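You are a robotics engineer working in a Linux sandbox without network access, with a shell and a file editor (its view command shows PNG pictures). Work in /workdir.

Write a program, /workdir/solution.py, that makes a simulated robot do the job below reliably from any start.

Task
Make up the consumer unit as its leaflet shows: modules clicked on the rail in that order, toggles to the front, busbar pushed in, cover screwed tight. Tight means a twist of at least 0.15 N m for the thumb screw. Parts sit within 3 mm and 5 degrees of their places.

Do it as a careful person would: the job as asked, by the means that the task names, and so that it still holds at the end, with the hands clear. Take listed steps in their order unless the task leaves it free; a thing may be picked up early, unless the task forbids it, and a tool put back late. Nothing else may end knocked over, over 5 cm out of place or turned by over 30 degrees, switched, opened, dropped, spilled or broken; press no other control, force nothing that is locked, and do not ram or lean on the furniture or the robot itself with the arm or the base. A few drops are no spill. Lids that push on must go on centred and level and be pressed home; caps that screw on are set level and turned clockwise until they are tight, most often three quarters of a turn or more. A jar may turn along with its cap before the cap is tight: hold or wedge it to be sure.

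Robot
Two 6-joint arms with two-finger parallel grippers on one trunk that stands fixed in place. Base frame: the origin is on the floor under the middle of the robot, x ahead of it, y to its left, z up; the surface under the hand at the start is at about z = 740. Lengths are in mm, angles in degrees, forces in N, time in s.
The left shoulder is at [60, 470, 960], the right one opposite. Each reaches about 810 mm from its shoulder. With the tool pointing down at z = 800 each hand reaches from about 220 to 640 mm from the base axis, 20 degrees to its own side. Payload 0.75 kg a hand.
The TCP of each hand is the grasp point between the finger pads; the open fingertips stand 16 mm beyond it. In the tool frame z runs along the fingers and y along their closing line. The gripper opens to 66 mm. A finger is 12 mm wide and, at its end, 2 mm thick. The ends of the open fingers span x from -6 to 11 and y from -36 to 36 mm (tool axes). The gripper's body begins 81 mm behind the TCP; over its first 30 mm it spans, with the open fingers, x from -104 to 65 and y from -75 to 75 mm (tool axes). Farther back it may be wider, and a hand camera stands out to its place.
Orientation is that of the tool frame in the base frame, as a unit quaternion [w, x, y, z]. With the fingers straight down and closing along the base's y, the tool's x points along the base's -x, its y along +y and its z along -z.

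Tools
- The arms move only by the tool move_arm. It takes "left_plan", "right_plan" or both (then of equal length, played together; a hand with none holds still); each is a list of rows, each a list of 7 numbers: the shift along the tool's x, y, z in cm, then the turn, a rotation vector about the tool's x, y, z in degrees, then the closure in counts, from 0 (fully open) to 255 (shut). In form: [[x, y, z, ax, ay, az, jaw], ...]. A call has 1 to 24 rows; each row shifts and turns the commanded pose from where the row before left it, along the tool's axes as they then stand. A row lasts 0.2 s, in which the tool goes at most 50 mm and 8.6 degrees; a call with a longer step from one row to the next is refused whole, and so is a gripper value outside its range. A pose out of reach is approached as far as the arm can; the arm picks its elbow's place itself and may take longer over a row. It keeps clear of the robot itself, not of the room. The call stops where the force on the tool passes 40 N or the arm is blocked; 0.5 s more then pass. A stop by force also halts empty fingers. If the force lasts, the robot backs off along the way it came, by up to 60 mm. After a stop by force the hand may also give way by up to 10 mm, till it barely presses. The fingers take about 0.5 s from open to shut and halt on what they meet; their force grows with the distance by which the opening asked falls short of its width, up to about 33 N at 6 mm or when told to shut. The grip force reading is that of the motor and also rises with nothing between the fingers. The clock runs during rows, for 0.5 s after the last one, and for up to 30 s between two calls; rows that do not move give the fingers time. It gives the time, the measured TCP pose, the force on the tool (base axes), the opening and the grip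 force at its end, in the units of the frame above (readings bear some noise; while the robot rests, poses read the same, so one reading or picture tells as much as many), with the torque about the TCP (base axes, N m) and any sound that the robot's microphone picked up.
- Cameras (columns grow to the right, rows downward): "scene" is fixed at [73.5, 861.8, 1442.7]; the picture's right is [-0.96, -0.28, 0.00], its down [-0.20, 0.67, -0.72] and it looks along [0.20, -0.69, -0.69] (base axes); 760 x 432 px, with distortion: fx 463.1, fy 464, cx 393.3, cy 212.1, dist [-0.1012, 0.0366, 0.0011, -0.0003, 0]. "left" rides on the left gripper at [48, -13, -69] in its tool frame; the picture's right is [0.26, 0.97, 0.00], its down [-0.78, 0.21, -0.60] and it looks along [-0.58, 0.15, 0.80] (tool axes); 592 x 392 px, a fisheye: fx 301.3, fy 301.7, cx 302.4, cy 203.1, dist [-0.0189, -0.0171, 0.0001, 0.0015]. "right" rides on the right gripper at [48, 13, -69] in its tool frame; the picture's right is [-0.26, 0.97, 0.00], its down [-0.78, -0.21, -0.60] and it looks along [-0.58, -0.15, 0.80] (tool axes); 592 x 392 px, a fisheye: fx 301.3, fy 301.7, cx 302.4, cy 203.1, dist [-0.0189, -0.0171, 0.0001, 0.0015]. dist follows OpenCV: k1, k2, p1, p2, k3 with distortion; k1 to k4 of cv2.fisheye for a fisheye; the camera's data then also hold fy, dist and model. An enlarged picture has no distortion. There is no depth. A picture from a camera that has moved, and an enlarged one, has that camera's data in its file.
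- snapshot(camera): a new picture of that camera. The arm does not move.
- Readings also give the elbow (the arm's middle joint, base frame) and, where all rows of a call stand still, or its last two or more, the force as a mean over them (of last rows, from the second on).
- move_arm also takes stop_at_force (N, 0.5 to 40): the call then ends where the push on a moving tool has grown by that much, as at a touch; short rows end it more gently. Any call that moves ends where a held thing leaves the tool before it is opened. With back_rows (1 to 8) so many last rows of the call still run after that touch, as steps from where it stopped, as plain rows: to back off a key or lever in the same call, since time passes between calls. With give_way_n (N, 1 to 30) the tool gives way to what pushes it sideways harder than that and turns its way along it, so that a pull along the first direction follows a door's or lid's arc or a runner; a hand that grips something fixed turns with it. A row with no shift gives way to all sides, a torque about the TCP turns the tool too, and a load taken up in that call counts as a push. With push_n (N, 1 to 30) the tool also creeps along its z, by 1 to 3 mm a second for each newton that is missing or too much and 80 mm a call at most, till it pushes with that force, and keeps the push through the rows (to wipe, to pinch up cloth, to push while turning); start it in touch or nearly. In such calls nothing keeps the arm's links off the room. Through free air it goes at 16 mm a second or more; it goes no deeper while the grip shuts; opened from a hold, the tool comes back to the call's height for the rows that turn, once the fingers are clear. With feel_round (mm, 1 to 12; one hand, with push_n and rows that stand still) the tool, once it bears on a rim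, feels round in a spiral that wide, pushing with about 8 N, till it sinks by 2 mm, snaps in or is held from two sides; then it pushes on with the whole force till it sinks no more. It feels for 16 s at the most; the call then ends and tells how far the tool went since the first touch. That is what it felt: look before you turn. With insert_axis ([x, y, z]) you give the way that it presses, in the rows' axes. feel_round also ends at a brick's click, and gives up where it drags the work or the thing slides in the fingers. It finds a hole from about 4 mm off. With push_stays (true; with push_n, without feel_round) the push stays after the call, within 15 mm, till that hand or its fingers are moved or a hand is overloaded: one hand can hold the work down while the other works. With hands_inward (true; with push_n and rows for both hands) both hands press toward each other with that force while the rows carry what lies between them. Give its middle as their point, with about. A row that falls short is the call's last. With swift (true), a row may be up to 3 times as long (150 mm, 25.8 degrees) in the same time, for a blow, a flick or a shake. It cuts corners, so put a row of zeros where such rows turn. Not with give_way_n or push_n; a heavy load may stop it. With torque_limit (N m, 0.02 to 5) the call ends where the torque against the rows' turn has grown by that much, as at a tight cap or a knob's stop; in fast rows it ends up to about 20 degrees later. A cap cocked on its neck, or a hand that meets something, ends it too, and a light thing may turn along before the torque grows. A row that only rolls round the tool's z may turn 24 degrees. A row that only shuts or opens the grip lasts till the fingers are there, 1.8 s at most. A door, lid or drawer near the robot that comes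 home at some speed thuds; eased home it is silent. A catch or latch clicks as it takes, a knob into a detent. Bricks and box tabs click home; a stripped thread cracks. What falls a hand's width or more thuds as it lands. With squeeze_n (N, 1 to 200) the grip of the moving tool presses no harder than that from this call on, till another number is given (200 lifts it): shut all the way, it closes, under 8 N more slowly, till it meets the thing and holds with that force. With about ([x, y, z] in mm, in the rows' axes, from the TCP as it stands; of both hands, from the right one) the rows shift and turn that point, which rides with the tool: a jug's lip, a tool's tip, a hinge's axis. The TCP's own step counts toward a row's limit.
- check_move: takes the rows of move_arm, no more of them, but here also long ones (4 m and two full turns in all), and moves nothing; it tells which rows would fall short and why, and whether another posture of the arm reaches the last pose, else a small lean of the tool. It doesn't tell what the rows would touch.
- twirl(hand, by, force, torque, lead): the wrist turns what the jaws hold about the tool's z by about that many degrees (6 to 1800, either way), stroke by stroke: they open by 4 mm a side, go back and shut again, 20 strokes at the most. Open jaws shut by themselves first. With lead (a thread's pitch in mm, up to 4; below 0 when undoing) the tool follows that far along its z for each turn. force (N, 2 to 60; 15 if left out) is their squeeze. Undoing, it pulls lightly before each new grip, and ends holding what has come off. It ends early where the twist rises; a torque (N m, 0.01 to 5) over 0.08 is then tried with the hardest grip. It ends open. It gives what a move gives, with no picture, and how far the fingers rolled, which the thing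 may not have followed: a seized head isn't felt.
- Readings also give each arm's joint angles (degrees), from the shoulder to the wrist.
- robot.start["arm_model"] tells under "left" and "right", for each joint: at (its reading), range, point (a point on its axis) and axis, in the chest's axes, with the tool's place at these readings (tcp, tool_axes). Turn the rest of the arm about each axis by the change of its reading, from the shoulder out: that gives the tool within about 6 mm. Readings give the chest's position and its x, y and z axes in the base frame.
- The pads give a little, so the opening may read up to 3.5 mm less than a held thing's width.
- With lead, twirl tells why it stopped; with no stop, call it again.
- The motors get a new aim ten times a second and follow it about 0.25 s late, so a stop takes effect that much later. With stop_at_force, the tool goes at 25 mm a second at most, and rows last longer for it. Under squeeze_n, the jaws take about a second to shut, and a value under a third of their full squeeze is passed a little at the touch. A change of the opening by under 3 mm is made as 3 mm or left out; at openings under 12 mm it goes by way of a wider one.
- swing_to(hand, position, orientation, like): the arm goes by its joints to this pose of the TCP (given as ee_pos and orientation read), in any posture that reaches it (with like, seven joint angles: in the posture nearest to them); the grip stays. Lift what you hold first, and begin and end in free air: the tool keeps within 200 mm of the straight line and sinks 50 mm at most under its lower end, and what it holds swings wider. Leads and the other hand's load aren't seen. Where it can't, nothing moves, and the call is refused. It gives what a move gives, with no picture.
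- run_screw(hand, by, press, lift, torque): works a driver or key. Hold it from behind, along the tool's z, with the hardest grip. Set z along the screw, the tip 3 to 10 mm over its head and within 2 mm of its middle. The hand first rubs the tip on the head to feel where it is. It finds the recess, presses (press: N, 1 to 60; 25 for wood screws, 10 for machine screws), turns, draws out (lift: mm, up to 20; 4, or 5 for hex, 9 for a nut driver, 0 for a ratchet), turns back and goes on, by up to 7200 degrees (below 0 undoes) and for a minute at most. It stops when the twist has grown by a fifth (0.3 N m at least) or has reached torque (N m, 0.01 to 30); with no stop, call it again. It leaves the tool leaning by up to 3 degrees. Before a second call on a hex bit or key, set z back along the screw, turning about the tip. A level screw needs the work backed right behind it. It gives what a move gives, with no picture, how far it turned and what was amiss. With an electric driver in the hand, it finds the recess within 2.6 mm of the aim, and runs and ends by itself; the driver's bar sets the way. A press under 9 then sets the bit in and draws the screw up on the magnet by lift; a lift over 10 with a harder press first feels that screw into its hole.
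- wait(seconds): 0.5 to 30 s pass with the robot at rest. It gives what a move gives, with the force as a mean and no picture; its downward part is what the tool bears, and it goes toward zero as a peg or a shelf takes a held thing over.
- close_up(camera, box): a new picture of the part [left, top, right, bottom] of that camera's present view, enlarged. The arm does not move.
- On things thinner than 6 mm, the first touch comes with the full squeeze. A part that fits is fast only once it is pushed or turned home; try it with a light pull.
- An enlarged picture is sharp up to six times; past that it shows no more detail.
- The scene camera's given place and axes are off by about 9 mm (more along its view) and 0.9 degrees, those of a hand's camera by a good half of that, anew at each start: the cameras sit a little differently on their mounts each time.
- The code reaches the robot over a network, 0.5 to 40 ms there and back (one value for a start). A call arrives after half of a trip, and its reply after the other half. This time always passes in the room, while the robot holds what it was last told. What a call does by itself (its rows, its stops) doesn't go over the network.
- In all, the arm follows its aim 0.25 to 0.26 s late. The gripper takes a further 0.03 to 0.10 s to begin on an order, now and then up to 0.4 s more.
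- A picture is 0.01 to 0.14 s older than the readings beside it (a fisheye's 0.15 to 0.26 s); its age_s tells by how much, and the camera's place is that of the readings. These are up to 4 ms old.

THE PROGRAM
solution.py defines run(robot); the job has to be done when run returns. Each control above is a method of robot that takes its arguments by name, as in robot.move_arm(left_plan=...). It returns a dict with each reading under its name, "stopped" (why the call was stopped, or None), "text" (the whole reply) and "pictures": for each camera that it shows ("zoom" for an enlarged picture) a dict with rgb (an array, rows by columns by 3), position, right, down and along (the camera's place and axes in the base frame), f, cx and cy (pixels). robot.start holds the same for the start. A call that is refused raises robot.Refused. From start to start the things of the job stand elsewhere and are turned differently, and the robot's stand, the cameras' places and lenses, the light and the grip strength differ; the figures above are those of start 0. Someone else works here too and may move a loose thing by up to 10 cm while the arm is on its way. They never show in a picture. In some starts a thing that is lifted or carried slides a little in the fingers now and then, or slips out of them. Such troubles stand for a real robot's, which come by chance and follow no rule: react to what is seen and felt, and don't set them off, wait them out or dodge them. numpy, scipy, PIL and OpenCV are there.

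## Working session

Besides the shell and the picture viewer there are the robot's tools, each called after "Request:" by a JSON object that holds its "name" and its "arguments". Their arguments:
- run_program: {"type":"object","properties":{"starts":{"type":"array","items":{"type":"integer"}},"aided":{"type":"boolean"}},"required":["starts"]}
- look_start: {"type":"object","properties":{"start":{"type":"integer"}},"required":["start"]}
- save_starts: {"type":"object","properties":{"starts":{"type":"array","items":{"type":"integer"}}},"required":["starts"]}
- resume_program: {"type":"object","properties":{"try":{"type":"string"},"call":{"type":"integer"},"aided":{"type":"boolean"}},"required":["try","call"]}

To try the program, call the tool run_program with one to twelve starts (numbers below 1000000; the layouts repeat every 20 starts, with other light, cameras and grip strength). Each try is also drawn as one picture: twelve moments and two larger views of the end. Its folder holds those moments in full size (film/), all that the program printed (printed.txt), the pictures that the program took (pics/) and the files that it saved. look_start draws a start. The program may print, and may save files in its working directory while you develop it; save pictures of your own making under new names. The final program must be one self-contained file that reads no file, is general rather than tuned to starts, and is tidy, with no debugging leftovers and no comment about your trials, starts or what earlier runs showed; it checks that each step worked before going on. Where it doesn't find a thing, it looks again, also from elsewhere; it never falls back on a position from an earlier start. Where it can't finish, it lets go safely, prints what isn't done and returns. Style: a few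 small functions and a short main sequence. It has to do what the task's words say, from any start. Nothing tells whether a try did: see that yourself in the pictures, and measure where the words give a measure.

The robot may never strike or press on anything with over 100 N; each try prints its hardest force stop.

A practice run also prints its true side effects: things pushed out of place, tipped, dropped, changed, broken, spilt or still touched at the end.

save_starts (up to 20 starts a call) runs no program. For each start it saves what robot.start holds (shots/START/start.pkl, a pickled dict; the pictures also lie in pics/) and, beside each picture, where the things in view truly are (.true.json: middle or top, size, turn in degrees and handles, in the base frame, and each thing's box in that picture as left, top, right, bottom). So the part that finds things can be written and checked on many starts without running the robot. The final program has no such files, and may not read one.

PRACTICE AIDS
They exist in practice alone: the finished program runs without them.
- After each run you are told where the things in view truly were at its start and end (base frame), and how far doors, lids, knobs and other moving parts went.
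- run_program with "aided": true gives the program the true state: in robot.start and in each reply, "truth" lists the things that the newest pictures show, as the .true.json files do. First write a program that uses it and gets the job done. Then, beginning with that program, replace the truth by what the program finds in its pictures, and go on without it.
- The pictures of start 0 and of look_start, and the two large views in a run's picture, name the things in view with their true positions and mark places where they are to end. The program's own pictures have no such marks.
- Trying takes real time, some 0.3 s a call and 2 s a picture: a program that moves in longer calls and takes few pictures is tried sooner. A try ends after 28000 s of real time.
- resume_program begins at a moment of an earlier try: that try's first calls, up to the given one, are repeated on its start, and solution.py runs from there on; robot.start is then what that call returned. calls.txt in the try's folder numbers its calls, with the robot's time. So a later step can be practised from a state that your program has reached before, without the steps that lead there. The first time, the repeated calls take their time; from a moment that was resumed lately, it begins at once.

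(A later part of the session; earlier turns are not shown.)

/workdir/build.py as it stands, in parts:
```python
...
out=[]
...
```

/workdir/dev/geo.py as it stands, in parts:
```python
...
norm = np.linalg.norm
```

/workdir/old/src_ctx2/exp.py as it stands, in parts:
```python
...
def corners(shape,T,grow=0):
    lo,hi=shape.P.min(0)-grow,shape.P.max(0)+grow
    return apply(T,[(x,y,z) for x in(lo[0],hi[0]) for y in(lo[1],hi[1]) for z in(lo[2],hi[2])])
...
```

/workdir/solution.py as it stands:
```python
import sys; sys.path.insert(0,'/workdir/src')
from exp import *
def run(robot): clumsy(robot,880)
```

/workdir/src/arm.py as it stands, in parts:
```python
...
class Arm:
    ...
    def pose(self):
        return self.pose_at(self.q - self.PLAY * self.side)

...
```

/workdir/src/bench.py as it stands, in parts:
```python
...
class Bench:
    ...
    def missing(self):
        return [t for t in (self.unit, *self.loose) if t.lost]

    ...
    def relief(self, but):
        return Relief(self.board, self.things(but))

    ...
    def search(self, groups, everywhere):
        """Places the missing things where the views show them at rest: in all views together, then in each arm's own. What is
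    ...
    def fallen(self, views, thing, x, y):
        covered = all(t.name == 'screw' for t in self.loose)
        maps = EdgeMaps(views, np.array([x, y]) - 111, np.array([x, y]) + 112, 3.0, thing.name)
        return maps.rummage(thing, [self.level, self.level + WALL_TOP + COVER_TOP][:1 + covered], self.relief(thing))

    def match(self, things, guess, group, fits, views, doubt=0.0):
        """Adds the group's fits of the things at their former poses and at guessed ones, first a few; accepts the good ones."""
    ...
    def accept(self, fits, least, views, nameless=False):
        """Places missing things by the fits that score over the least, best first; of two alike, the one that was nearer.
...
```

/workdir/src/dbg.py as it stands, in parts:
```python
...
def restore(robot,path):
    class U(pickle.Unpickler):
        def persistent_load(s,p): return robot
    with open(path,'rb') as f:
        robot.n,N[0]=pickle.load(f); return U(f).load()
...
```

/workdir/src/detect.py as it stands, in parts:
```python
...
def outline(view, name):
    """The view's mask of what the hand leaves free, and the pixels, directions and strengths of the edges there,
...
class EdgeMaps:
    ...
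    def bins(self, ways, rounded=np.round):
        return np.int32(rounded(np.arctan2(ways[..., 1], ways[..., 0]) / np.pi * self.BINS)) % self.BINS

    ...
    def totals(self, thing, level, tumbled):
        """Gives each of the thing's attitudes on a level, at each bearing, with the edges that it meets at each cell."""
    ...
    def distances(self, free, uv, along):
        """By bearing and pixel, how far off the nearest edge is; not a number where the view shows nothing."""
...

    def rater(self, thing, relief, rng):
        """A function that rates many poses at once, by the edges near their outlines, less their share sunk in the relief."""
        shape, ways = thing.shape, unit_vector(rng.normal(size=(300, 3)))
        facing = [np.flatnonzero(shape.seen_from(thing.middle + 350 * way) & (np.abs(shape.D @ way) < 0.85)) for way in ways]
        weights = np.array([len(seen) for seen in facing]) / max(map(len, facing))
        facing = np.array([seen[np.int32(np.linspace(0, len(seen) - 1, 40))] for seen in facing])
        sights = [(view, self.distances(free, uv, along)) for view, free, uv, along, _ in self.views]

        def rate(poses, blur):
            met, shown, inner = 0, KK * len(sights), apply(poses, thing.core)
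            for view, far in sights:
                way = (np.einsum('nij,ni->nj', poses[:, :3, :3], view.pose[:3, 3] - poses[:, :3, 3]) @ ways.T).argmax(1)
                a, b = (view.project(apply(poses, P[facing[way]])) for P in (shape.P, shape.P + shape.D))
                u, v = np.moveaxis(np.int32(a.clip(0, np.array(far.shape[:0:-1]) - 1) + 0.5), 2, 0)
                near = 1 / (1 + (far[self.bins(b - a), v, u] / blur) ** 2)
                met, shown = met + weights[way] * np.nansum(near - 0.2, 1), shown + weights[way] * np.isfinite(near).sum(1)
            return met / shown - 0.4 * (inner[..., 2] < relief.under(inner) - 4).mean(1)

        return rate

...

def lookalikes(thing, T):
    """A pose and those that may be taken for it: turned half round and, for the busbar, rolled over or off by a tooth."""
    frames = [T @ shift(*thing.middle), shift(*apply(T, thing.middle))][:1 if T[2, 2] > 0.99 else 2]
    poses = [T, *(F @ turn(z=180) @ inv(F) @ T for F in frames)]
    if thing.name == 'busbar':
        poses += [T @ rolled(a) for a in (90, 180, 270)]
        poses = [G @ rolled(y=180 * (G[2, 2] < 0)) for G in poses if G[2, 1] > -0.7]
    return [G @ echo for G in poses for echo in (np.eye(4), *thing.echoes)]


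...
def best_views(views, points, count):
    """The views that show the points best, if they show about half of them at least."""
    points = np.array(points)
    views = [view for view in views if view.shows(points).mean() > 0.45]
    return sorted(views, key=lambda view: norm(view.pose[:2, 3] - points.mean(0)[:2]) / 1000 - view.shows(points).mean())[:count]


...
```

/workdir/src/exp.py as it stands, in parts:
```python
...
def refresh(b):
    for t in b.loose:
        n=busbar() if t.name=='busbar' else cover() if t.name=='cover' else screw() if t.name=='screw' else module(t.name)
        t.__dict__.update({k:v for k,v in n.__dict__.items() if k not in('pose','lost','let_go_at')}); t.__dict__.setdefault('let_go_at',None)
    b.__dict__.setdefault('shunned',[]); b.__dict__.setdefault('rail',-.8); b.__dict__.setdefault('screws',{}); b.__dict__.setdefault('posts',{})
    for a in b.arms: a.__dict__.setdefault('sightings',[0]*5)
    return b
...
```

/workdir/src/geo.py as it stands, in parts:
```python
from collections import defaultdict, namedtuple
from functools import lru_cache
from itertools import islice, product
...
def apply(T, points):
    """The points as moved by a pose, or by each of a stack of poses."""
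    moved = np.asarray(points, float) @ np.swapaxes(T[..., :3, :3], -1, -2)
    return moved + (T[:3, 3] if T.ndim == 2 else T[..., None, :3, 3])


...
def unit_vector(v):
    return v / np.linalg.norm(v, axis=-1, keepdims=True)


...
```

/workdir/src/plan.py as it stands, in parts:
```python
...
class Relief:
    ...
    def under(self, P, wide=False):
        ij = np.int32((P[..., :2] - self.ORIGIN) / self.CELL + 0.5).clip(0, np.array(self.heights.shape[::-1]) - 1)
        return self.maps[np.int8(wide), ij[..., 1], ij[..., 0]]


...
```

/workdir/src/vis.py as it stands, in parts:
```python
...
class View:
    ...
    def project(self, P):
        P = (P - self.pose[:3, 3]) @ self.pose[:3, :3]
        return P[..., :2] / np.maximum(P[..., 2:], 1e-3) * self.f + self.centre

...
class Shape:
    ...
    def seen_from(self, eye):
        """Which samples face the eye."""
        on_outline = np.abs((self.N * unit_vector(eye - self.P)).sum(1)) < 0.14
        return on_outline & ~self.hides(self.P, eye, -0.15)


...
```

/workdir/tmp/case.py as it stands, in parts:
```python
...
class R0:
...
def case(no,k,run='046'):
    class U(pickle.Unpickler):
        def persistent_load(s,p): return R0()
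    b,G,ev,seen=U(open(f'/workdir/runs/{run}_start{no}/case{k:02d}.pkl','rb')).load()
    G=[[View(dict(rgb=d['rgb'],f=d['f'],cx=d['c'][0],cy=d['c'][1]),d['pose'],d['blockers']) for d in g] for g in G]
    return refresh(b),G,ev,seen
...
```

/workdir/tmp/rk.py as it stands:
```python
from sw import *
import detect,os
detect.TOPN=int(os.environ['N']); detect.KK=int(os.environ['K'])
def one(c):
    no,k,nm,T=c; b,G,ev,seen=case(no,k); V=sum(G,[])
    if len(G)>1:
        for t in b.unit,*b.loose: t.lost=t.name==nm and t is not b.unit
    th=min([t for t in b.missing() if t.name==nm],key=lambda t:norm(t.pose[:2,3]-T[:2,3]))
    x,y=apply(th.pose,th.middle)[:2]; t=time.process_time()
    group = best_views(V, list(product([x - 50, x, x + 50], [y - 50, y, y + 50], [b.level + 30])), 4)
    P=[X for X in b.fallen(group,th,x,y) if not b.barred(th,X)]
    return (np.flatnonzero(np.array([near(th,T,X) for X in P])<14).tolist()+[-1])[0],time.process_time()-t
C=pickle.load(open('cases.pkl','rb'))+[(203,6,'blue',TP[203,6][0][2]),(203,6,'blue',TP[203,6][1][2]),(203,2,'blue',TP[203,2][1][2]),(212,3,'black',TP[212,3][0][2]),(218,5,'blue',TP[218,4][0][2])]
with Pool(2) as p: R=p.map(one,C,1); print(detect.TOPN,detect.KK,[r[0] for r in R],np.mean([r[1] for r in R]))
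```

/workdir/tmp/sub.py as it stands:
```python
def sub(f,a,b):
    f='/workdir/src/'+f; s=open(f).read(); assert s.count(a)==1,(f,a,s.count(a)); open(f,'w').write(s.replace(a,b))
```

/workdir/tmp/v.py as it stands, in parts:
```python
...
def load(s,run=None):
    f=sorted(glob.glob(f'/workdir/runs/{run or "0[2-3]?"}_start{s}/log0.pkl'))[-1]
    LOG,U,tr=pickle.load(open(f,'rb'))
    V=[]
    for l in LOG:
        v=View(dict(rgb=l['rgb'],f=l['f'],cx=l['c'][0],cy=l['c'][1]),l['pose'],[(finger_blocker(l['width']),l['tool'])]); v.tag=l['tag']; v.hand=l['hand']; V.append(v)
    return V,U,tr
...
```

```bash
cd /workdir/tmp; python3 - <<'E'
s=open('/workdir/src/detect.py').read()
a=s.index("    def rater(self"); z=s.index("def lookalikes")
s=s[:a]+'''    def rater(self, thing, relief):
        """A function that rates many poses at once, by the edges near their outlines, less their share sunk in the relief.
        The more wary, the more it prefers poses that show much outline."""
        shape, ways = thing.shape, unit_vector(np.random.default_rng(0).normal(size=(300, 3)))
        facing = [np.flatnonzero(shape.seen_from(thing.middle + 350 * way) & (np.abs(shape.D @ way) < 0.85)) for way in ways]
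        weights = np.array([len(seen) for seen in facing]) / max(map(len, facing))
        facing = np.array([seen[np.int32(np.linspace(0, len(seen) - 1, 40))] for seen in facing])
        sights = [(view, self.distances(free, uv, along)) for view, free, uv, along, _ in self.views]

        def rate(poses, blur, wary):
            met, shown, core = 0, wary * len(sights), apply(poses, thing.core)
            for view, far in sights:
                way = (np.einsum('nij,ni->nj', poses[:, :3, :3], view.pose[:3, 3] - poses[:, :3, 3]) @ ways.T).argmax(1)
                a, b = (view.project(apply(poses, P[facing[way]])) for P in (shape.P, shape.P + shape.D))
                u, v = np.moveaxis(np.int32(a.clip(0, np.array(far.shape[:0:-1]) - 1) + 0.5), 2, 0)
                near = 1 / (1 + (far[self.bins(b - a), v, u] / blur) ** 2)
                met, shown = met + weights[way] * np.nansum(near - 0.2, 1), shown + weights[way] * np.isfinite(near).sum(1)
            return met / shown - 0.4 * (core[..., 2] < relief.under(core) - 4).mean(1)

        return rate

    def rummage(self, thing, levels, relief):
        """The poses in which the thing may lie after a fall, best first. Each attitude starts at its best cell in each
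        ninth of the patch."""
        cells = np.arange(self.size.prod()).reshape(3, self.size[1] // 3, 3, -1).swapaxes(1, 2).reshape(9, -1)
        found = [(T, cells[range(9), met.argmax(1)], met.max(1))
                 for level in levels for T, total in self.totals(thing, level, True) for met in [total.ravel()[cells]]]
        attitudes, cells, met = map(np.array, zip(*found))
        best, rate = np.argsort(met.ravel())[-25000:], self.rater(thing, relief)
        poses = attitudes[best // 9]
        poses[:, :2, 3] += self.low + self.cell * np.transpose(divmod(cells.ravel()[best], self.size[0])[::-1])
        return [T for pair in zip(*(sift(thing, poses, partial(rate, wary=wary)) for wary in (30, 3))) for T in pair]


def sift(thing, poses, rate):
    """Improves the better ones of many poses, ever fewer, by random steps. Gives the best that are unlike each other."""
    rng, marks = np.random.default_rng(0), apply(thing.twins, thing.corners[[0, 3, 5]]).mean(0)
    for keep, blur, step, steps in (1500, 3, 3, 12), (400, 2.2, 2, 30), (100, 1.5, 1.2, 60), (40, 1.5, 0, 0):
        poses = poses[np.argsort(-rate(poses, blur))]
        unlike = np.unique(np.round(2.3 * apply(poses, marks).reshape(-1, 9) / thing.size), axis=0, return_index=True)[1]
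        poses = poses[np.sort(unlike)[:keep]]
        rating = rate(poses, blur)
        for _ in range(steps):
            moves, tried = step * rng.normal(size=(len(poses), 6)) * rng.uniform(0.3, 1.5, (len(poses), 1)), poses.copy()
            tried[:, :3, :3] = Rotation.from_rotvec(moves[:, 3:] * [2, 2, 1.3] / thing.size).as_matrix() @ poses[:, :3, :3]
            tried[:, :3, 3] += moves[:, :3] * [0.6, 0.6, 1] + (poses - tried)[:, :3, :3] @ thing.middle
            rated = rate(tried, blur)
            poses[rated > rating], rating = tried[rated > rating], np.maximum(rated, rating)
    return poses


'''+s[z:]
open('/workdir/src/detect.py','w').write(s)
from sub import sub
sub('geo.py','import lru_cache','import lru_cache, partial')
E
cat ../src/head.txt; cat ../build.py; cat > oth.py <<'E'
# other things: the fallen search must find screws, busbar and cover where the surveys saw them
from sw import *
import dbg
def one(c):
    no,k,names=c; out=[]
    for nm in names:
        b,G,ev,seen=case(no,k); V=sum(G,[]); dbg.log=lambda *a:None
        T0={t:t.pose for t in b.loose}
        for t in b.unit,*b.loose: t.lost=False
        th=[t for t in b.loose if t.name==nm][-1]; th.lost=True
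        tr={'screw':'thumb screw','busbar':'comb busbar','cover':'unit cover'}[nm]
        truths=np.unique([t['centre']+[t['tilt']] for s in seen[-len(V):] for t in s if t['name']==tr],axis=0)
        if nm=='screw':
            c=truths[truths[:,3].argmax()][:3]; th.lost=False; th=min([t for t in b.loose if t.name==nm],key=lambda t:norm(t.pose[:3,3]-c)); th.lost=True
        x,y=apply(th.pose,th.middle)[:2]+[25,-30]; th.pose=None; t0=time.process_time()
        group = best_views(V, list(product([x - 50, x, x + 50], [y - 50, y, y + 50], [b.level + 30])), 4); fits=[]
        b.match([th],lambda t:b.fallen(group,t,x,y),group,fits,V,.08); b.accept(fits,0,V)
        if th.lost: out.append((nm,'LOST',len(group)))
        else:
            d=norm(truths[:,:3]-apply(th.pose,th.middle),axis=1); out.append((nm,round(d.min()),'tilt',truths[d.argmin(),3].item(),round(np.degrees(np.arccos(th.pose[2,2].clip(-1,1)))),'t %.0f'%(time.process_time()-t0)))
    print(no,k,out,flush=True)
A=('screw','busbar','cover')
with Pool(2) as p: p.map(one,[(200,7,A),(214,5,A),(203,3,A),(212,3,A),(215,4,A),(209,3,A),(204,4,A),(218,5,A)],1)
E
sed -i "s/^detect.TOPN=.*//; s/print(detect.TOPN,detect.KK,/print(/" rk.py; export OMP_NUM_THREADS=1 OPENBLAS_NUM_THREADS=1; python3 rk.py; python3 oth.py
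```

```text
"""Makes up a consumer unit: clicks its modules on the rail, pushes the busbar in and screws the cover on.

Parts are found by fitting their edges in the hand cameras' pictures. The left hand does the fitting;
the right hand brings it the parts that it cannot reach. Lengths are in mm, angles in degrees.
"""
"""builds the single-file program from src/ ; usage: python3 build.py out.py"""
import re,sys
LOCAL='geo vis parts arm calib detect plan bench job'.split()
out=[]
for m in LOCAL:
    lines=open(f'/workdir/src/{m}.py').read().split('\n')
    lines=[l for l in lines if not l.rstrip().endswith('# dev') and not re.match(r'from (%s) import \*'%'|'.join(LOCAL),l)]
    out.append('\n'.join(lines).strip('\n'))
head=open('/workdir/src/head.txt').read()
open(sys.argv[1],'w').write(head+'\n\n\n'.join(out)+'\n')
[1, 0, 0, 0, 1, 23, 3, 0, 0, 0, 21, 0, 0, 0, 0, 0, 0, 0, 4, 9, 0, 0, 0, 0, 0, 0, 0, 0, 7, 59, 1, 0, 0] 6.309000686787879
200 7 [('screw', 2, 'tilt', 90.0, 95, 't 15'), ('busbar', 3, 'tilt', 0.0, 6, 't 16'), ('cover', 2, 'tilt', 0.0, 0, 't 8')]
214 5 [('screw', 12, 'tilt', 90.0, 80, 't 8'), ('busbar', 9, 'tilt', 0.0, 0, 't 53'), ('cover', 10, 'tilt', 0.0, 0, 't 8')]
203 3 [('screw', 2, 'tilt', 0.0, 0, 't 8'), ('busbar', 2, 'tilt', 0.0, 0, 't 16'), ('cover', 1, 'tilt', 0.0, 0, 't 8')]
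212 3 [('screw', 8, 'tilt', 0.0, 0, 't 8'), ('busbar', 7, 'tilt', 0.0, 11, 't 15'), ('cover', 5, 'tilt', 0.0, 0, 't 5')]
209 3 [('screw', 3, 'tilt', 0.0, 0, 't 7'), ('busbar', 3, 'tilt', 0.0, 0, 't 14'), ('cover', 2, 'tilt', 0.0, 0, 't 8')]
215 4 [('screw', 6, 'tilt', 0.0, 0, 't 7'), ('busbar', 94, 'tilt', 0.0, 75, 't 48'), ('cover', 2, 'tilt', 0.0, 0, 't 5')]
204 4 [('screw', 1, 'tilt', 0.0, 0, 't 8'), ('busbar', 1, 'tilt', 0.0, 0, 't 14'), ('cover', 3, 'tilt', 0.0, 0, 't 8')]
218 5 [('screw', 9, 'tilt', 0.0, 0, 't 7'), ('busbar', 7, 'tilt', 0.0, 0, 't 50'), ('cover', 4, 'tilt', 0.0, 0, 't 5')]
```

```bash
cd /workdir/tmp; cat > reg.py <<'E'
from sw import *
import dbg
def one(no):
    dbg.log=lambda *a:None
    d=f'/workdir/runs/046_start{no}'; ref=refresh(restore(R0(),d+'/ck_1.pkl')); b=refresh(restore(R0(),d+'/ck_1.pkl'))
    V,U,tr=load(no,'046'); V=[v for v in V if v.tag=='s']
    b.board.pose=None
    for t in b.loose: t.pose=None; t.lost=True
    b.unit.lost=True; t0=time.process_time()
    b.search([[v for v in V if v.hand==h] for h in('left','right')],False)
    worst=[min(norm(apply(t.pose,t.corners)-apply(r.pose@w,r.corners),axis=1).max() for r in ref.loose if r.name==t.name for w in r.twins) for t in b.loose if not t.lost]
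    print(no,len(V),[t.name for t in b.missing()],'worst %.1f'%max(worst),'t %.0f'%(time.process_time()-t0),flush=True)
with Pool(2) as p: p.map(one,[200,201,203,204,206,209,212,214,215,216,218,219],1)
E
export OMP_NUM_THREADS=1 OPENBLAS_NUM_THREADS=1; python3 reg.py; cat smoke.py | head -50
```

```text
201 8 [] worst 2.1 t 20
200 8 [] worst 3.3 t 20
203 8 [] worst 2.0 t 15
204 8 [] worst 0.5 t 15
209 8 [] worst 1.3 t 20
206 8 [] worst 1.4 t 23
212 8 [] worst 2.2 t 28
214 8 [] worst 0.8 t 28
216 8 [] worst 0.7 t 17
215 8 [] worst 2.3 t 20
218 8 [] worst 1.2 t 15
219 8 [] worst 2.2 t 21
"""runs the whole job on a kinematic fake robot, with perception mocked: catches python errors"""
from d4 import *
import job,bench as BB
class Fake:
    class Refused(Exception): pass
    def __init__(s,start,rng): s.start=start; s.t=0; s.rng=rng; s.st={}; s.seat=None
    def attach(s,b):
        s.b=b
        for a in b.arms: s.st[a.hand]=dict(cmd=a.chain.tool.copy(),q=a.chain.home.copy(),w=66.,a=a)
    def reply(s,heard=None):
        r={'t':s.t,'stopped':None,'heard':heard}
        for h,st in s.st.items():
            T=st['cmd']; q=st['a'].chain.solve(T,st['q']); assert q is not None; st['q']=q
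            x,y,z,w=Rotation.from_matrix(T[:3,:3]).as_quat()
            r.update({h+'_ee_pos':T[:3,3].tolist(),h+'_orientation':[w,x,y,z],h+'_joint angles':np.insert(q,2,0).tolist(),h+'_grip_width':st['w'],h+'_grip_force':0,h+'_wrist_force':[0,0,0],h+'_ft_torque':[0,0,s.rng.choice([.03,.3],p=[.5,.5])]})
        return r
    def move_arm(s,left_plan=None,right_plan=None,push_n=None,insert_axis=None,**kw):
        h='left' if left_plan else 'right'; rows=left_plan or right_plan; st=s.st[h]; assert 1<=len(rows)<=24
        for r in rows:
            assert norm(r[:3])<=5 and (norm(r[3:6])<=8.6 or (norm(r[:5])==0 and abs(r[5])<=24)),r
            st['cmd']=st['cmd']@shift(*np.array(r[:3])*10)@turn(*r[3:6]); st['q']=st['a'].chain.solve(st['cmd'],st['q'])
            st['w']=s.span if r[6]==255 else float(np.interp(r[6],[0,90,170,255],[65.9,42.9,21.9,0]))
        s.t+=.2*len(rows)+.5
        if s.rng.random()<.003: r=s.reply(); r['stopped']='fake'; return r
        return s.reply('snap' if s.rng.random()<.05 else None)
    def close_up(s,camera,box):
        assert 0<=box[0]<box[2]<=592 and 0<=box[1]<box[3]<=392,box
        st=s.st[camera]; T=st['cmd']@st['a'].read_mount
        return {'pictures':{'zoom':dict(rgb=np.zeros((8,8,3),np.uint8),position=T[:3,3],right=T[:3,0],down=T[:3,1],along=T[:3,2],f=1,cx=1,cy=1)}}
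for nm in sys.argv[1:]:
    b,tr,C=setup(nm,24); rng=np.random.default_rng(1); F=Fake(b.left.robot.start,rng); F.attach(b)
    for a in b.arms: a.robot=F; a.reply=F.reply(); a.band=lambda q:(np.zeros(6),np.zeros(6)); a.strain=lambda q,f:np.zeros(6)
    b.working=b.left
    def track(view,thing,T,*a):
        if rng.random()<.02: return T,.3
        if thing.name=='screw' and any(thing is t for t in b.screws.values()): return T@shift(z=-3),.9
        return T@shift(*rng.normal(size=2)*.3),.9
    BB.track=track; dbg.show=lambda *a:0
    def survey(s):
        for t in s.unit,*s.loose: t.lost=False
    Bench.survey=survey
    if not hasattr(job,'take0'): job.take0=job.take; job.init0=Seat.__init__
    def take(b,a,th,g): F.span=g.span; job.take0(b,a,th,g)
    job.take=take
    def init(s,*a): job.init0(s,*a); F.seat=s
    Seat.__init__=init
    t=time.time()
    for what,*step in plan_of_work()[1:]:
        log('STEP',what)
        try: attempt(b,*step)
```

```bash
cd /workdir; cat src/arm.py; grep -n -B12 -A6 "force on the tool passed" runs/046_start214/dev.log | cut -c1-190
```

```text
from parts import *


# ---------------------------------------------------------------- the arms

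class Trouble(Exception):
    """A step that did not work."""


class Chain:
    """The six turning joints of an arm, from the robot's arm model."""
    JOINTS = [0, 1, 3, 4, 5, 6]
    LOW, HIGH = np.array([[-120, -60, 22, -120, 8, -171], [120, 66, 170, 120, 122, 171]])
    CRANK = 11.24           # degrees by which the upper arm is cranked at the elbow

    def __init__(self, start, hand):
        model = start['arm_model'][hand]
        chest = shift(*start['chest position'])
        chest[:3, :3] = np.transpose(start['chest axes'])
        self.home = np.array(model['at'])[self.JOINTS]
        self.points = apply(chest, np.array(model['point'])[self.JOINTS])
        self.axes = unit_vector(np.array(model['axis'])[self.JOINTS] @ chest[:3, :3].T)
        tool = shift(*model['tcp'])
        tool[:3, :3] = Rotation.from_matrix(np.transpose(model['tool_axes'])).as_matrix()
        self.tool = chest @ tool

    def forward(self, q):
        """The tool's pose, and its gap per degree of each joint."""
        T, points, axes = np.eye(4), [], []
        for point, axis, angle in zip(self.points, self.axes, q - self.home):
            points.append(apply(T, point))
            axes.append(T[:3, :3] @ axis)
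            step = turn(*(axis * angle))
            step[:3, 3] = point - step[:3, :3] @ point
            T = T @ step
        T = T @ self.tool
        return T, np.c_[np.radians(np.cross(axes, T[:3, 3] - np.array(points))), axes].T

    def solve(self, T, q):
        """Joint angles near q that put the tool at T, or None."""
        q, scale = np.array(q, float), np.array([1, 1, 1, 3, 3, 3])
        for _ in range(25):
            at, J = self.forward(q)
            miss, J = gap(at, T) * scale, J * scale[:, None]
            if norm(miss) < 0.01:
                return q
            step = np.linalg.solve(J.T @ J + 1e-3 * np.eye(6), J.T @ miss)
            q += step * min(1, 35 / np.abs(step).max())
        return None

    def postures(self, T):
        """The elbow-up joint angles for a stack of tool poses; NaN where there are none in range."""
        shoulder, elbow, wrist = self.points[[1, 2, 4]]
        upper, fore = norm(elbow - shoulder), norm(wrist - elbow)
        w = T[..., :3, 3] - norm(self.tool[:3, 3] - wrist) * T[..., :3, 2] - shoulder
        bearing = np.arctan2(w[..., 1], w[..., 0])
        bend = np.arccos(np.clip(((w ** 2).sum(-1) - upper ** 2 - fore ** 2) / (2 * upper * fore), -1, 1))
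        lean = np.arccos(w[..., 2] / norm(w, axis=-1)) - np.arctan2(fore * np.sin(bend), upper + fore * np.cos(bend))
        M = Rotation.from_euler('yz', np.c_[np.ravel(lean + bend), np.ravel(bearing)]).inv().as_matrix()
        M = M.reshape(*bend.shape, 3, 3) @ T[..., :3, :3]
        hand = self.axes[0, 2]
        q = np.degrees(np.stack([hand * bearing, lean, bend, hand * np.arctan2(M[..., 1, 2], M[..., 0, 2]),
                                 np.arccos(M[..., 2, 2].clip(-1, 1)), hand * np.arctan2(M[..., 2, 1], -M[..., 2, 0])], -1))
        q += [0, -self.CRANK, self.CRANK, 0, 0, 0]
        return np.where(((q > self.LOW) & (q < self.HIGH)).all(-1, keepdims=True), q, np.nan)


class Arm:
    """One arm with its hand and camera. Poses are true ones, as far as calibration tells."""
    PLAY = np.array([0.05, 0.08, 0.1, 0.05, 0.06, 0.05])      # degrees by which a link trails its motor
    STIFFNESS = np.array([2.5, 3.2, 8.8, 1.0, 2.4, 0.2])      # N m per degree

    def __init__(self, robot, hand):
        self.robot, self.hand = robot, hand
        self.chain = Chain(robot.start, hand)
        self.q, self.lead, self.side = self.chain.home.copy(), np.zeros(6), np.zeros(6)
        self.offset, self.flange = np.zeros(6), np.eye(4)
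        self.sightings = []                      # of the unit, for calibration: the joints, and its pose in the tool's frame
        self.read_mount = inv(self.chain.tool) @ camera_pose(robot.start['pictures'][hand])
        self.mount = self.read_mount
        self.jaw, self.reply, self.sounds = 0, robot.start, ''
        self.load, self.grasp = None, None       # the thing held, and its pose in the tool's frame
        self.span, self.opening = 0, 66          # its width, and an opening that lets go of it

    def reading(self, name):
        return self.reply[f'{self.hand}_{name}']

    @property
    def width(self):
        return self.reading('grip_width')

    @property
    def clicked(self):
        """Whether more latches have been heard to take than to let go."""
        return self.sounds.count('snap') > self.sounds.count('pop')

    @property
    def pose(self):
        return self.pose_at(self.q - self.PLAY * self.side)

    def pose_at(self, q):
        return self.chain.forward(q + self.offset)[0] @ self.flange

    def postures(self, T):
        return self.chain.postures(T @ inv(self.flange)) - self.offset

    def joints_for(self, T, near=None):
        q = self.postures(T) if near is None else near
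        q = None if np.isnan(q[0]) else self.chain.solve(T @ inv(self.flange), q + self.offset)
        return None if q is None else q - self.offset

    def call(self, tool, **arguments):
        """Runs one of the robot's tools and notes where the joints have got to."""
        self.reply = getattr(self.robot, tool)(**arguments)
        self.sounds += self.reply.get('heard') or ''
        T, (w, *v) = shift(*self.reading('ee_pos')), self.reading('orientation')
        T[:3, :3] = Rotation.from_quat([*v, w]).as_matrix()
        before, self.q = self.q, self.chain.solve(T, np.array(self.reading('joint angles'))[Chain.JOINTS])
        self.side = np.clip(self.side + (self.q - before) / self.PLAY, -1, 1)
        self.lead = self.lead - (self.q - before)

    def command(self, joints):
        """Commands a run of joint angles as rows of move_arm."""
        rows, at = [], self.chain.forward(self.q + self.lead)[0]
        for q in joints:
            goal = self.chain.forward(q)[0]
            step = gap(at, goal)
            for left in range(int(max(norm(step[:3]) / 48, norm(step[3:]) / 8.3)) + 1, 0, -1):
                then = nudge(at, gap(at, goal) / left)
                rows.append([*map(float, (inv(at) @ then)[:3, 3] / 10), *map(float, rotvec(inv(at) @ then)), self.jaw])
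                at = then
        self.lead = joints[-1] - self.q
        for first in range(0, len(rows), 24):
            self.call('move_arm', **{self.hand + '_plan': rows[first:first + 24]})
            if self.reply['stopped']:
                self.lead = np.zeros(6)
                raise Trouble(f'the {self.hand} arm was stopped: {self.reply["stopped"]}')

    def band(self, q):
        """The least and the most by which a command can lead a joint that friction still holds."""
        reach = norm(self.chain.forward(q)[0][:2, 3] - self.chain.points[0, :2])
        friction = np.array([0.06, 0.25 + 0.0017 * reach, 0.22, 0.06, 0.06, 0.06])
        sag = np.array([0, 0.6 - 0.003 * reach, 0, 0, 0, 0])
        return sag - friction, sag + friction

    def strain(self, q, force):
        """The degrees by which each command has to lead for the tool to press with the force."""
        return np.asarray(force) @ self.chain.forward(q)[1][:3] / np.radians(1000) / self.STIFFNESS

    def press(self, T, force):
        """Presses with a force on what holds the tool at or near T."""
        q = self.joints_for(T, self.q)
        aim, (low, high) = q + self.strain(q, force), self.band(q)
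        self.command(np.linspace(self.q + self.lead, aim + np.where(aim > self.q, high, low), 4)[[1, 2, 3, 3]])

    def let_up(self):
        """Stops bearing on what the tool touches."""
        self.command([self.q + np.mean(self.band(self.q), 0)] * 2)

    def follow(self, joints, force=None):
        """Takes the links through a run of joint angles, leading each joint by its friction and by the force
        with which the tool is to bear on something. Through free air, it learns from what the joints fall short."""
        at, aim, way, commands, before = self.q - self.PLAY * self.side, self.q + self.lead, np.zeros(6), [], self.q
        strain = 0 if force is None else self.strain(joints[-1], force)
        for q in *joints, joints[-1]:
            low, high = self.band(q) + q + strain + np.outer([-1, 1], self.PLAY)
            step = np.sign(q - at) * (np.abs(q - at) > 0.04)
            aim = np.select([step > 0, step < 0], [high, low], np.clip(aim, low, high))
            at, way = np.where(step, q, at), np.where(step, step, way)
            commands.append(aim)
        self.command(commands)
        if force is None:
            low, high = self.band(self.q)
            moved = (way != 0) & (np.abs(self.q - before) > 0.04)
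            self.lead = np.clip(self.lead + 0.55 * moved * (np.where(way > 0, high, low) - self.lead), low, high)

    def raised(self, T, floor):
        """T, lifted if need be so that the hand and its load are above the floor, and drawn in if that is out of reach."""
        points = hand_points(66) if self.load is None else np.r_[hand_points(66), apply(self.grasp, self.load.corners)]
        inward = unit_vector((self.chain.points[0] - T[:3, 3])[:2])
        poses = np.array([shift(*inward * d, max(0, floor - apply(T, points)[:, 2].min())) @ T for d in range(0, 40, 4)])
        return poses[np.isfinite(self.postures(poses)[:, 0]).argmax()]

    def withdrawn(self, T, floor):
        """T, drawn up along the fingers' flats till the hand is above the floor."""
        return drawn_up(T, (self.raised(T, floor) - T)[2, 3])

    def route(self, poses, step, floor):
        """Joint angles along straight lines through the poses, eased at both ends of each and slowed where the arm is stretched.
        All but the first and the last line keep above the floor. A load turns about its middle, clear of the robot's stand."""
        q, at, joints = self.q, self.pose, []
        for i, T in enumerate(poses):
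            if i < len(poses) - 1 and norm(gap(at, T)) < 0.5:
                continue
            goal = self.joints_for(T)
            if goal is None:
                raise Trouble(f'a place is out of the {self.hand} arm\'s reach')
            start, turns = q, np.abs(goal - q).max() * (norm(gap(at, T)[3:]) > 8)
            n = int(max(norm(T[:3, 3] - at[:3, 3]) / step, turns / 6.5)) + 1
            n += min(n - 1, 2)
            pace = np.cumsum(np.minimum(np.minimum(np.arange(1, n + 1), np.arange(n, 0, -1)), 3.0))
            for share in pace / pace[-1]:
                then = nudge(at, gap(at, T) * share)
                if turns:
                    then[:3, :3] = self.pose_at(start + (goal - start) * share)[:3, :3]
                if turns and self.load:
                    hub = apply(self.grasp, self.load.middle)
                    then[:3, 3] += apply(at, hub) * (1 - share) + apply(T, hub) * share - apply(then, hub)
                    then[0, 3] += np.clip(STAND_X + 15 - apply(then @ self.grasp, self.load.corners)[:, 0].min(), 0, 250 * share * (1 - share))
                before, q = q, self.joints_for(self.raised(then, floor) if 0 < i < len(poses) - 1 else then, q)
                if q is None:
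                    raise Trouble(f'the way is out of the {self.hand} arm\'s reach')
                joints += list(np.linspace(before, q, int(10 * abs(q[2] / before[2] - 1)) + 2)[1:])
            at = T
        return joints

    def go(self, *poses, step=35, floor=0, force=None):
        self.follow(self.route(poses, step, floor), force)

    def travel(self, T, floor):
        """Goes up, across above the floor, and down to T."""
        self.go(self.raised(self.pose, floor), self.raised(T, floor), T, floor=floor)

    def settle(self, T, within=0.6, tries=4):
        """Corrects the pose till the tool is that near to T."""
        for _ in range(tries):
            if norm(gap(self.pose, T) * [1, 1, 0.5, 1, 1, 0.7]) < within:
                break
            self.go(T)

    def grip(self, width, at_once=True):
        """Sets the opening, now or with the next move; 0 shuts the fingers on what is between them."""
        self.jaw = int(np.interp(width, [0, 21.9, 42.9, 65.9], [255, 170, 90, 0]))
        if at_once:
            self.command([self.q + self.lead] * 3)

    def roll(self, degrees, **options):
        """Turns the last joint alone, clockwise as seen along the fingers. Gives the twist at the end."""
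        n = int(abs(degrees) / 24) + 1
        rows = [[0, 0, 0, 0, 0, float(degrees) / n, self.jaw]] * n + [[0, 0, 0, 0, 0, 0, self.jaw]] * 2
        self.lead[5] += degrees * (self.chain.axes[5] @ self.chain.tool[:3, 2])
        self.call('move_arm', **{self.hand + '_plan': rows}, **options)
        if self.reply['stopped']:
            self.lead = np.zeros(6)
        return -self.pose[:3, 2] @ self.reading('ft_torque')

    def picture(self, box):
        reply = self.robot.close_up(camera=self.hand, box=box)
        self.sounds += reply.get('heard') or ''
        pic = reply['pictures']['zoom']
        self.q = self.chain.solve(camera_pose(pic) @ inv(self.read_mount), self.q)
        return View(pic, self.pose @ self.mount, [(finger_blocker(self.width), self.pose)])

    def look(self, points, margin=15):
        """A picture of the part of the camera's view that holds the points."""
        P = apply(inv(self.pose @ self.mount), points)
        r = np.hypot(P[:, :1], P[:, 1:2]) + 1e-6
        uv = np.clip(P[:, :2] / r * np.arctan2(r, P[:, 2:]) * 300 + [302, 203], [70, 0], [530, 392])
        low, high = uv.min(0) - margin, uv.max(0) + margin
        half = np.maximum(high - low, 0.8 * (high - low).max().clip(220)) / 2
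        middle = np.clip((low + high) / 2, half, [592, 392] - half)
        return self.picture([int(v) for v in np.clip([*(middle - half), *(middle + half)], 0, [592, 392] * 2)])


def drawn_up(T, height):
    """The tool's pose after a rise that keeps the fingers' flats in their planes."""
    way = [0, 0, 1] - T[2, 1] * T[:3, 1]
    return shift(*way / max(way[2], 0.3) * height) @ T


def camera_pose(pic):
    T = shift(*pic['position'])
    T[:3, :3] = Rotation.from_matrix(np.c_[pic['right'], pic['down'], pic['along']]).as_matrix()
    return T
172-found yellow 0.8 0.81 [252.35 -53.75 756.07 -16.88  71.95  12.6 ]
173-found blank 0.8 0.90 [ 471.36 -173.44  747.54    0.     -0.    -87.83]
174-found busbar 0.8 0.94 [496.47 206.82 747.54  -0.    -0.   -87.9 ]
175-found screw 0.8 0.93 [500.64 102.05 749.54   0.     0.   -35.48]
176-found screw 0.8 0.80 [ 489.72   21.08  759.04 -122.8    23.36  -13.1 ]
177-found blue 0.72 0.77 [ 333.19 -182.01  752.16  -28.76   -1.66  -88.1 ]
178-SEARCH 4 [4, 4] missing ['yellow'] cpu 83
179-SEARCH 5 [7, 8] missing ['yellow'] cpu 46
180-SEARCH 6 [10, 11] missing ['yellow'] cpu 65
181-TAKE yellow left [252.35 -53.75 756.07 -16.88  71.95  12.6 ] tool z [-0.31 -0.08 -0.95] (44.8, 62, 2, False) t 640.5
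182-  refind yellow 0.88 [ 0.24 -1.96  0.29 -0.15 -0.14 -0.  ] 45
183-  refine yellow 0.84 [ 0.02 -0.    0.82 -0.07 -0.51  0.03] 46
184:TROUBLE the left arm was stopped: stopped in row 2 (left hand): the force on the tool passed its limit at 42 N (the readings are from after the stop); the commanded pose is now the measu
185-found unit 0.8 0.90 [352.45 171.87 747.54  -0.    -0.   -87.71]
186-found cover 0.8 0.91 [351.87 456.25 747.54  -0.     0.   -87.76]
187-found green 0.8 0.92 [ 335.26 -129.43  747.54    0.     -0.    -87.92]
188-found green 0.8 0.84 [468.65 -74.11 747.54  -0.    -0.   -87.95]
189-found yellow 0.8 0.81 [332.02 -10.76 748.74  -6.95  -0.46 -87.95]
190-found blue 0.8 0.80 [ 333.2  -181.47  751.82  -28.47   -1.16  -88.1 ]
```

```bash
cd /workdir/tmp/a; export OMP_NUM_THREADS=1; timeout 400 python3 ../smoke.py 034:9 2>&1 | tail -12; cd /workdir; python3 build.py solution.py; python3 -m pyflakes solution.py 2>&1 | head; grep -n "dbg\|# dev\|TOPN\|KK" solution.py; python3 -c "
import solution; print('ok')"; wc -l solution.py; awk 'length>150' solution.py | wc -l; cp solution.py old/solution_047.py; rm -rf old/src_047; cp -r src old/src_047
```

```text
Trouble: the red part has slid in the fingers.
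Trouble: the unit part is not where it was.
Trouble: the yellow module did not click.
Trouble: the busbar part is not where it was.
Trouble: the screw part has slid in the fingers.
Trouble: the unit part is not where it was.
034:9 sim 1267.899999999996 real 47.15190005302429
python3.13: No module named pyflakes
ok
1941 solution.py
0
```

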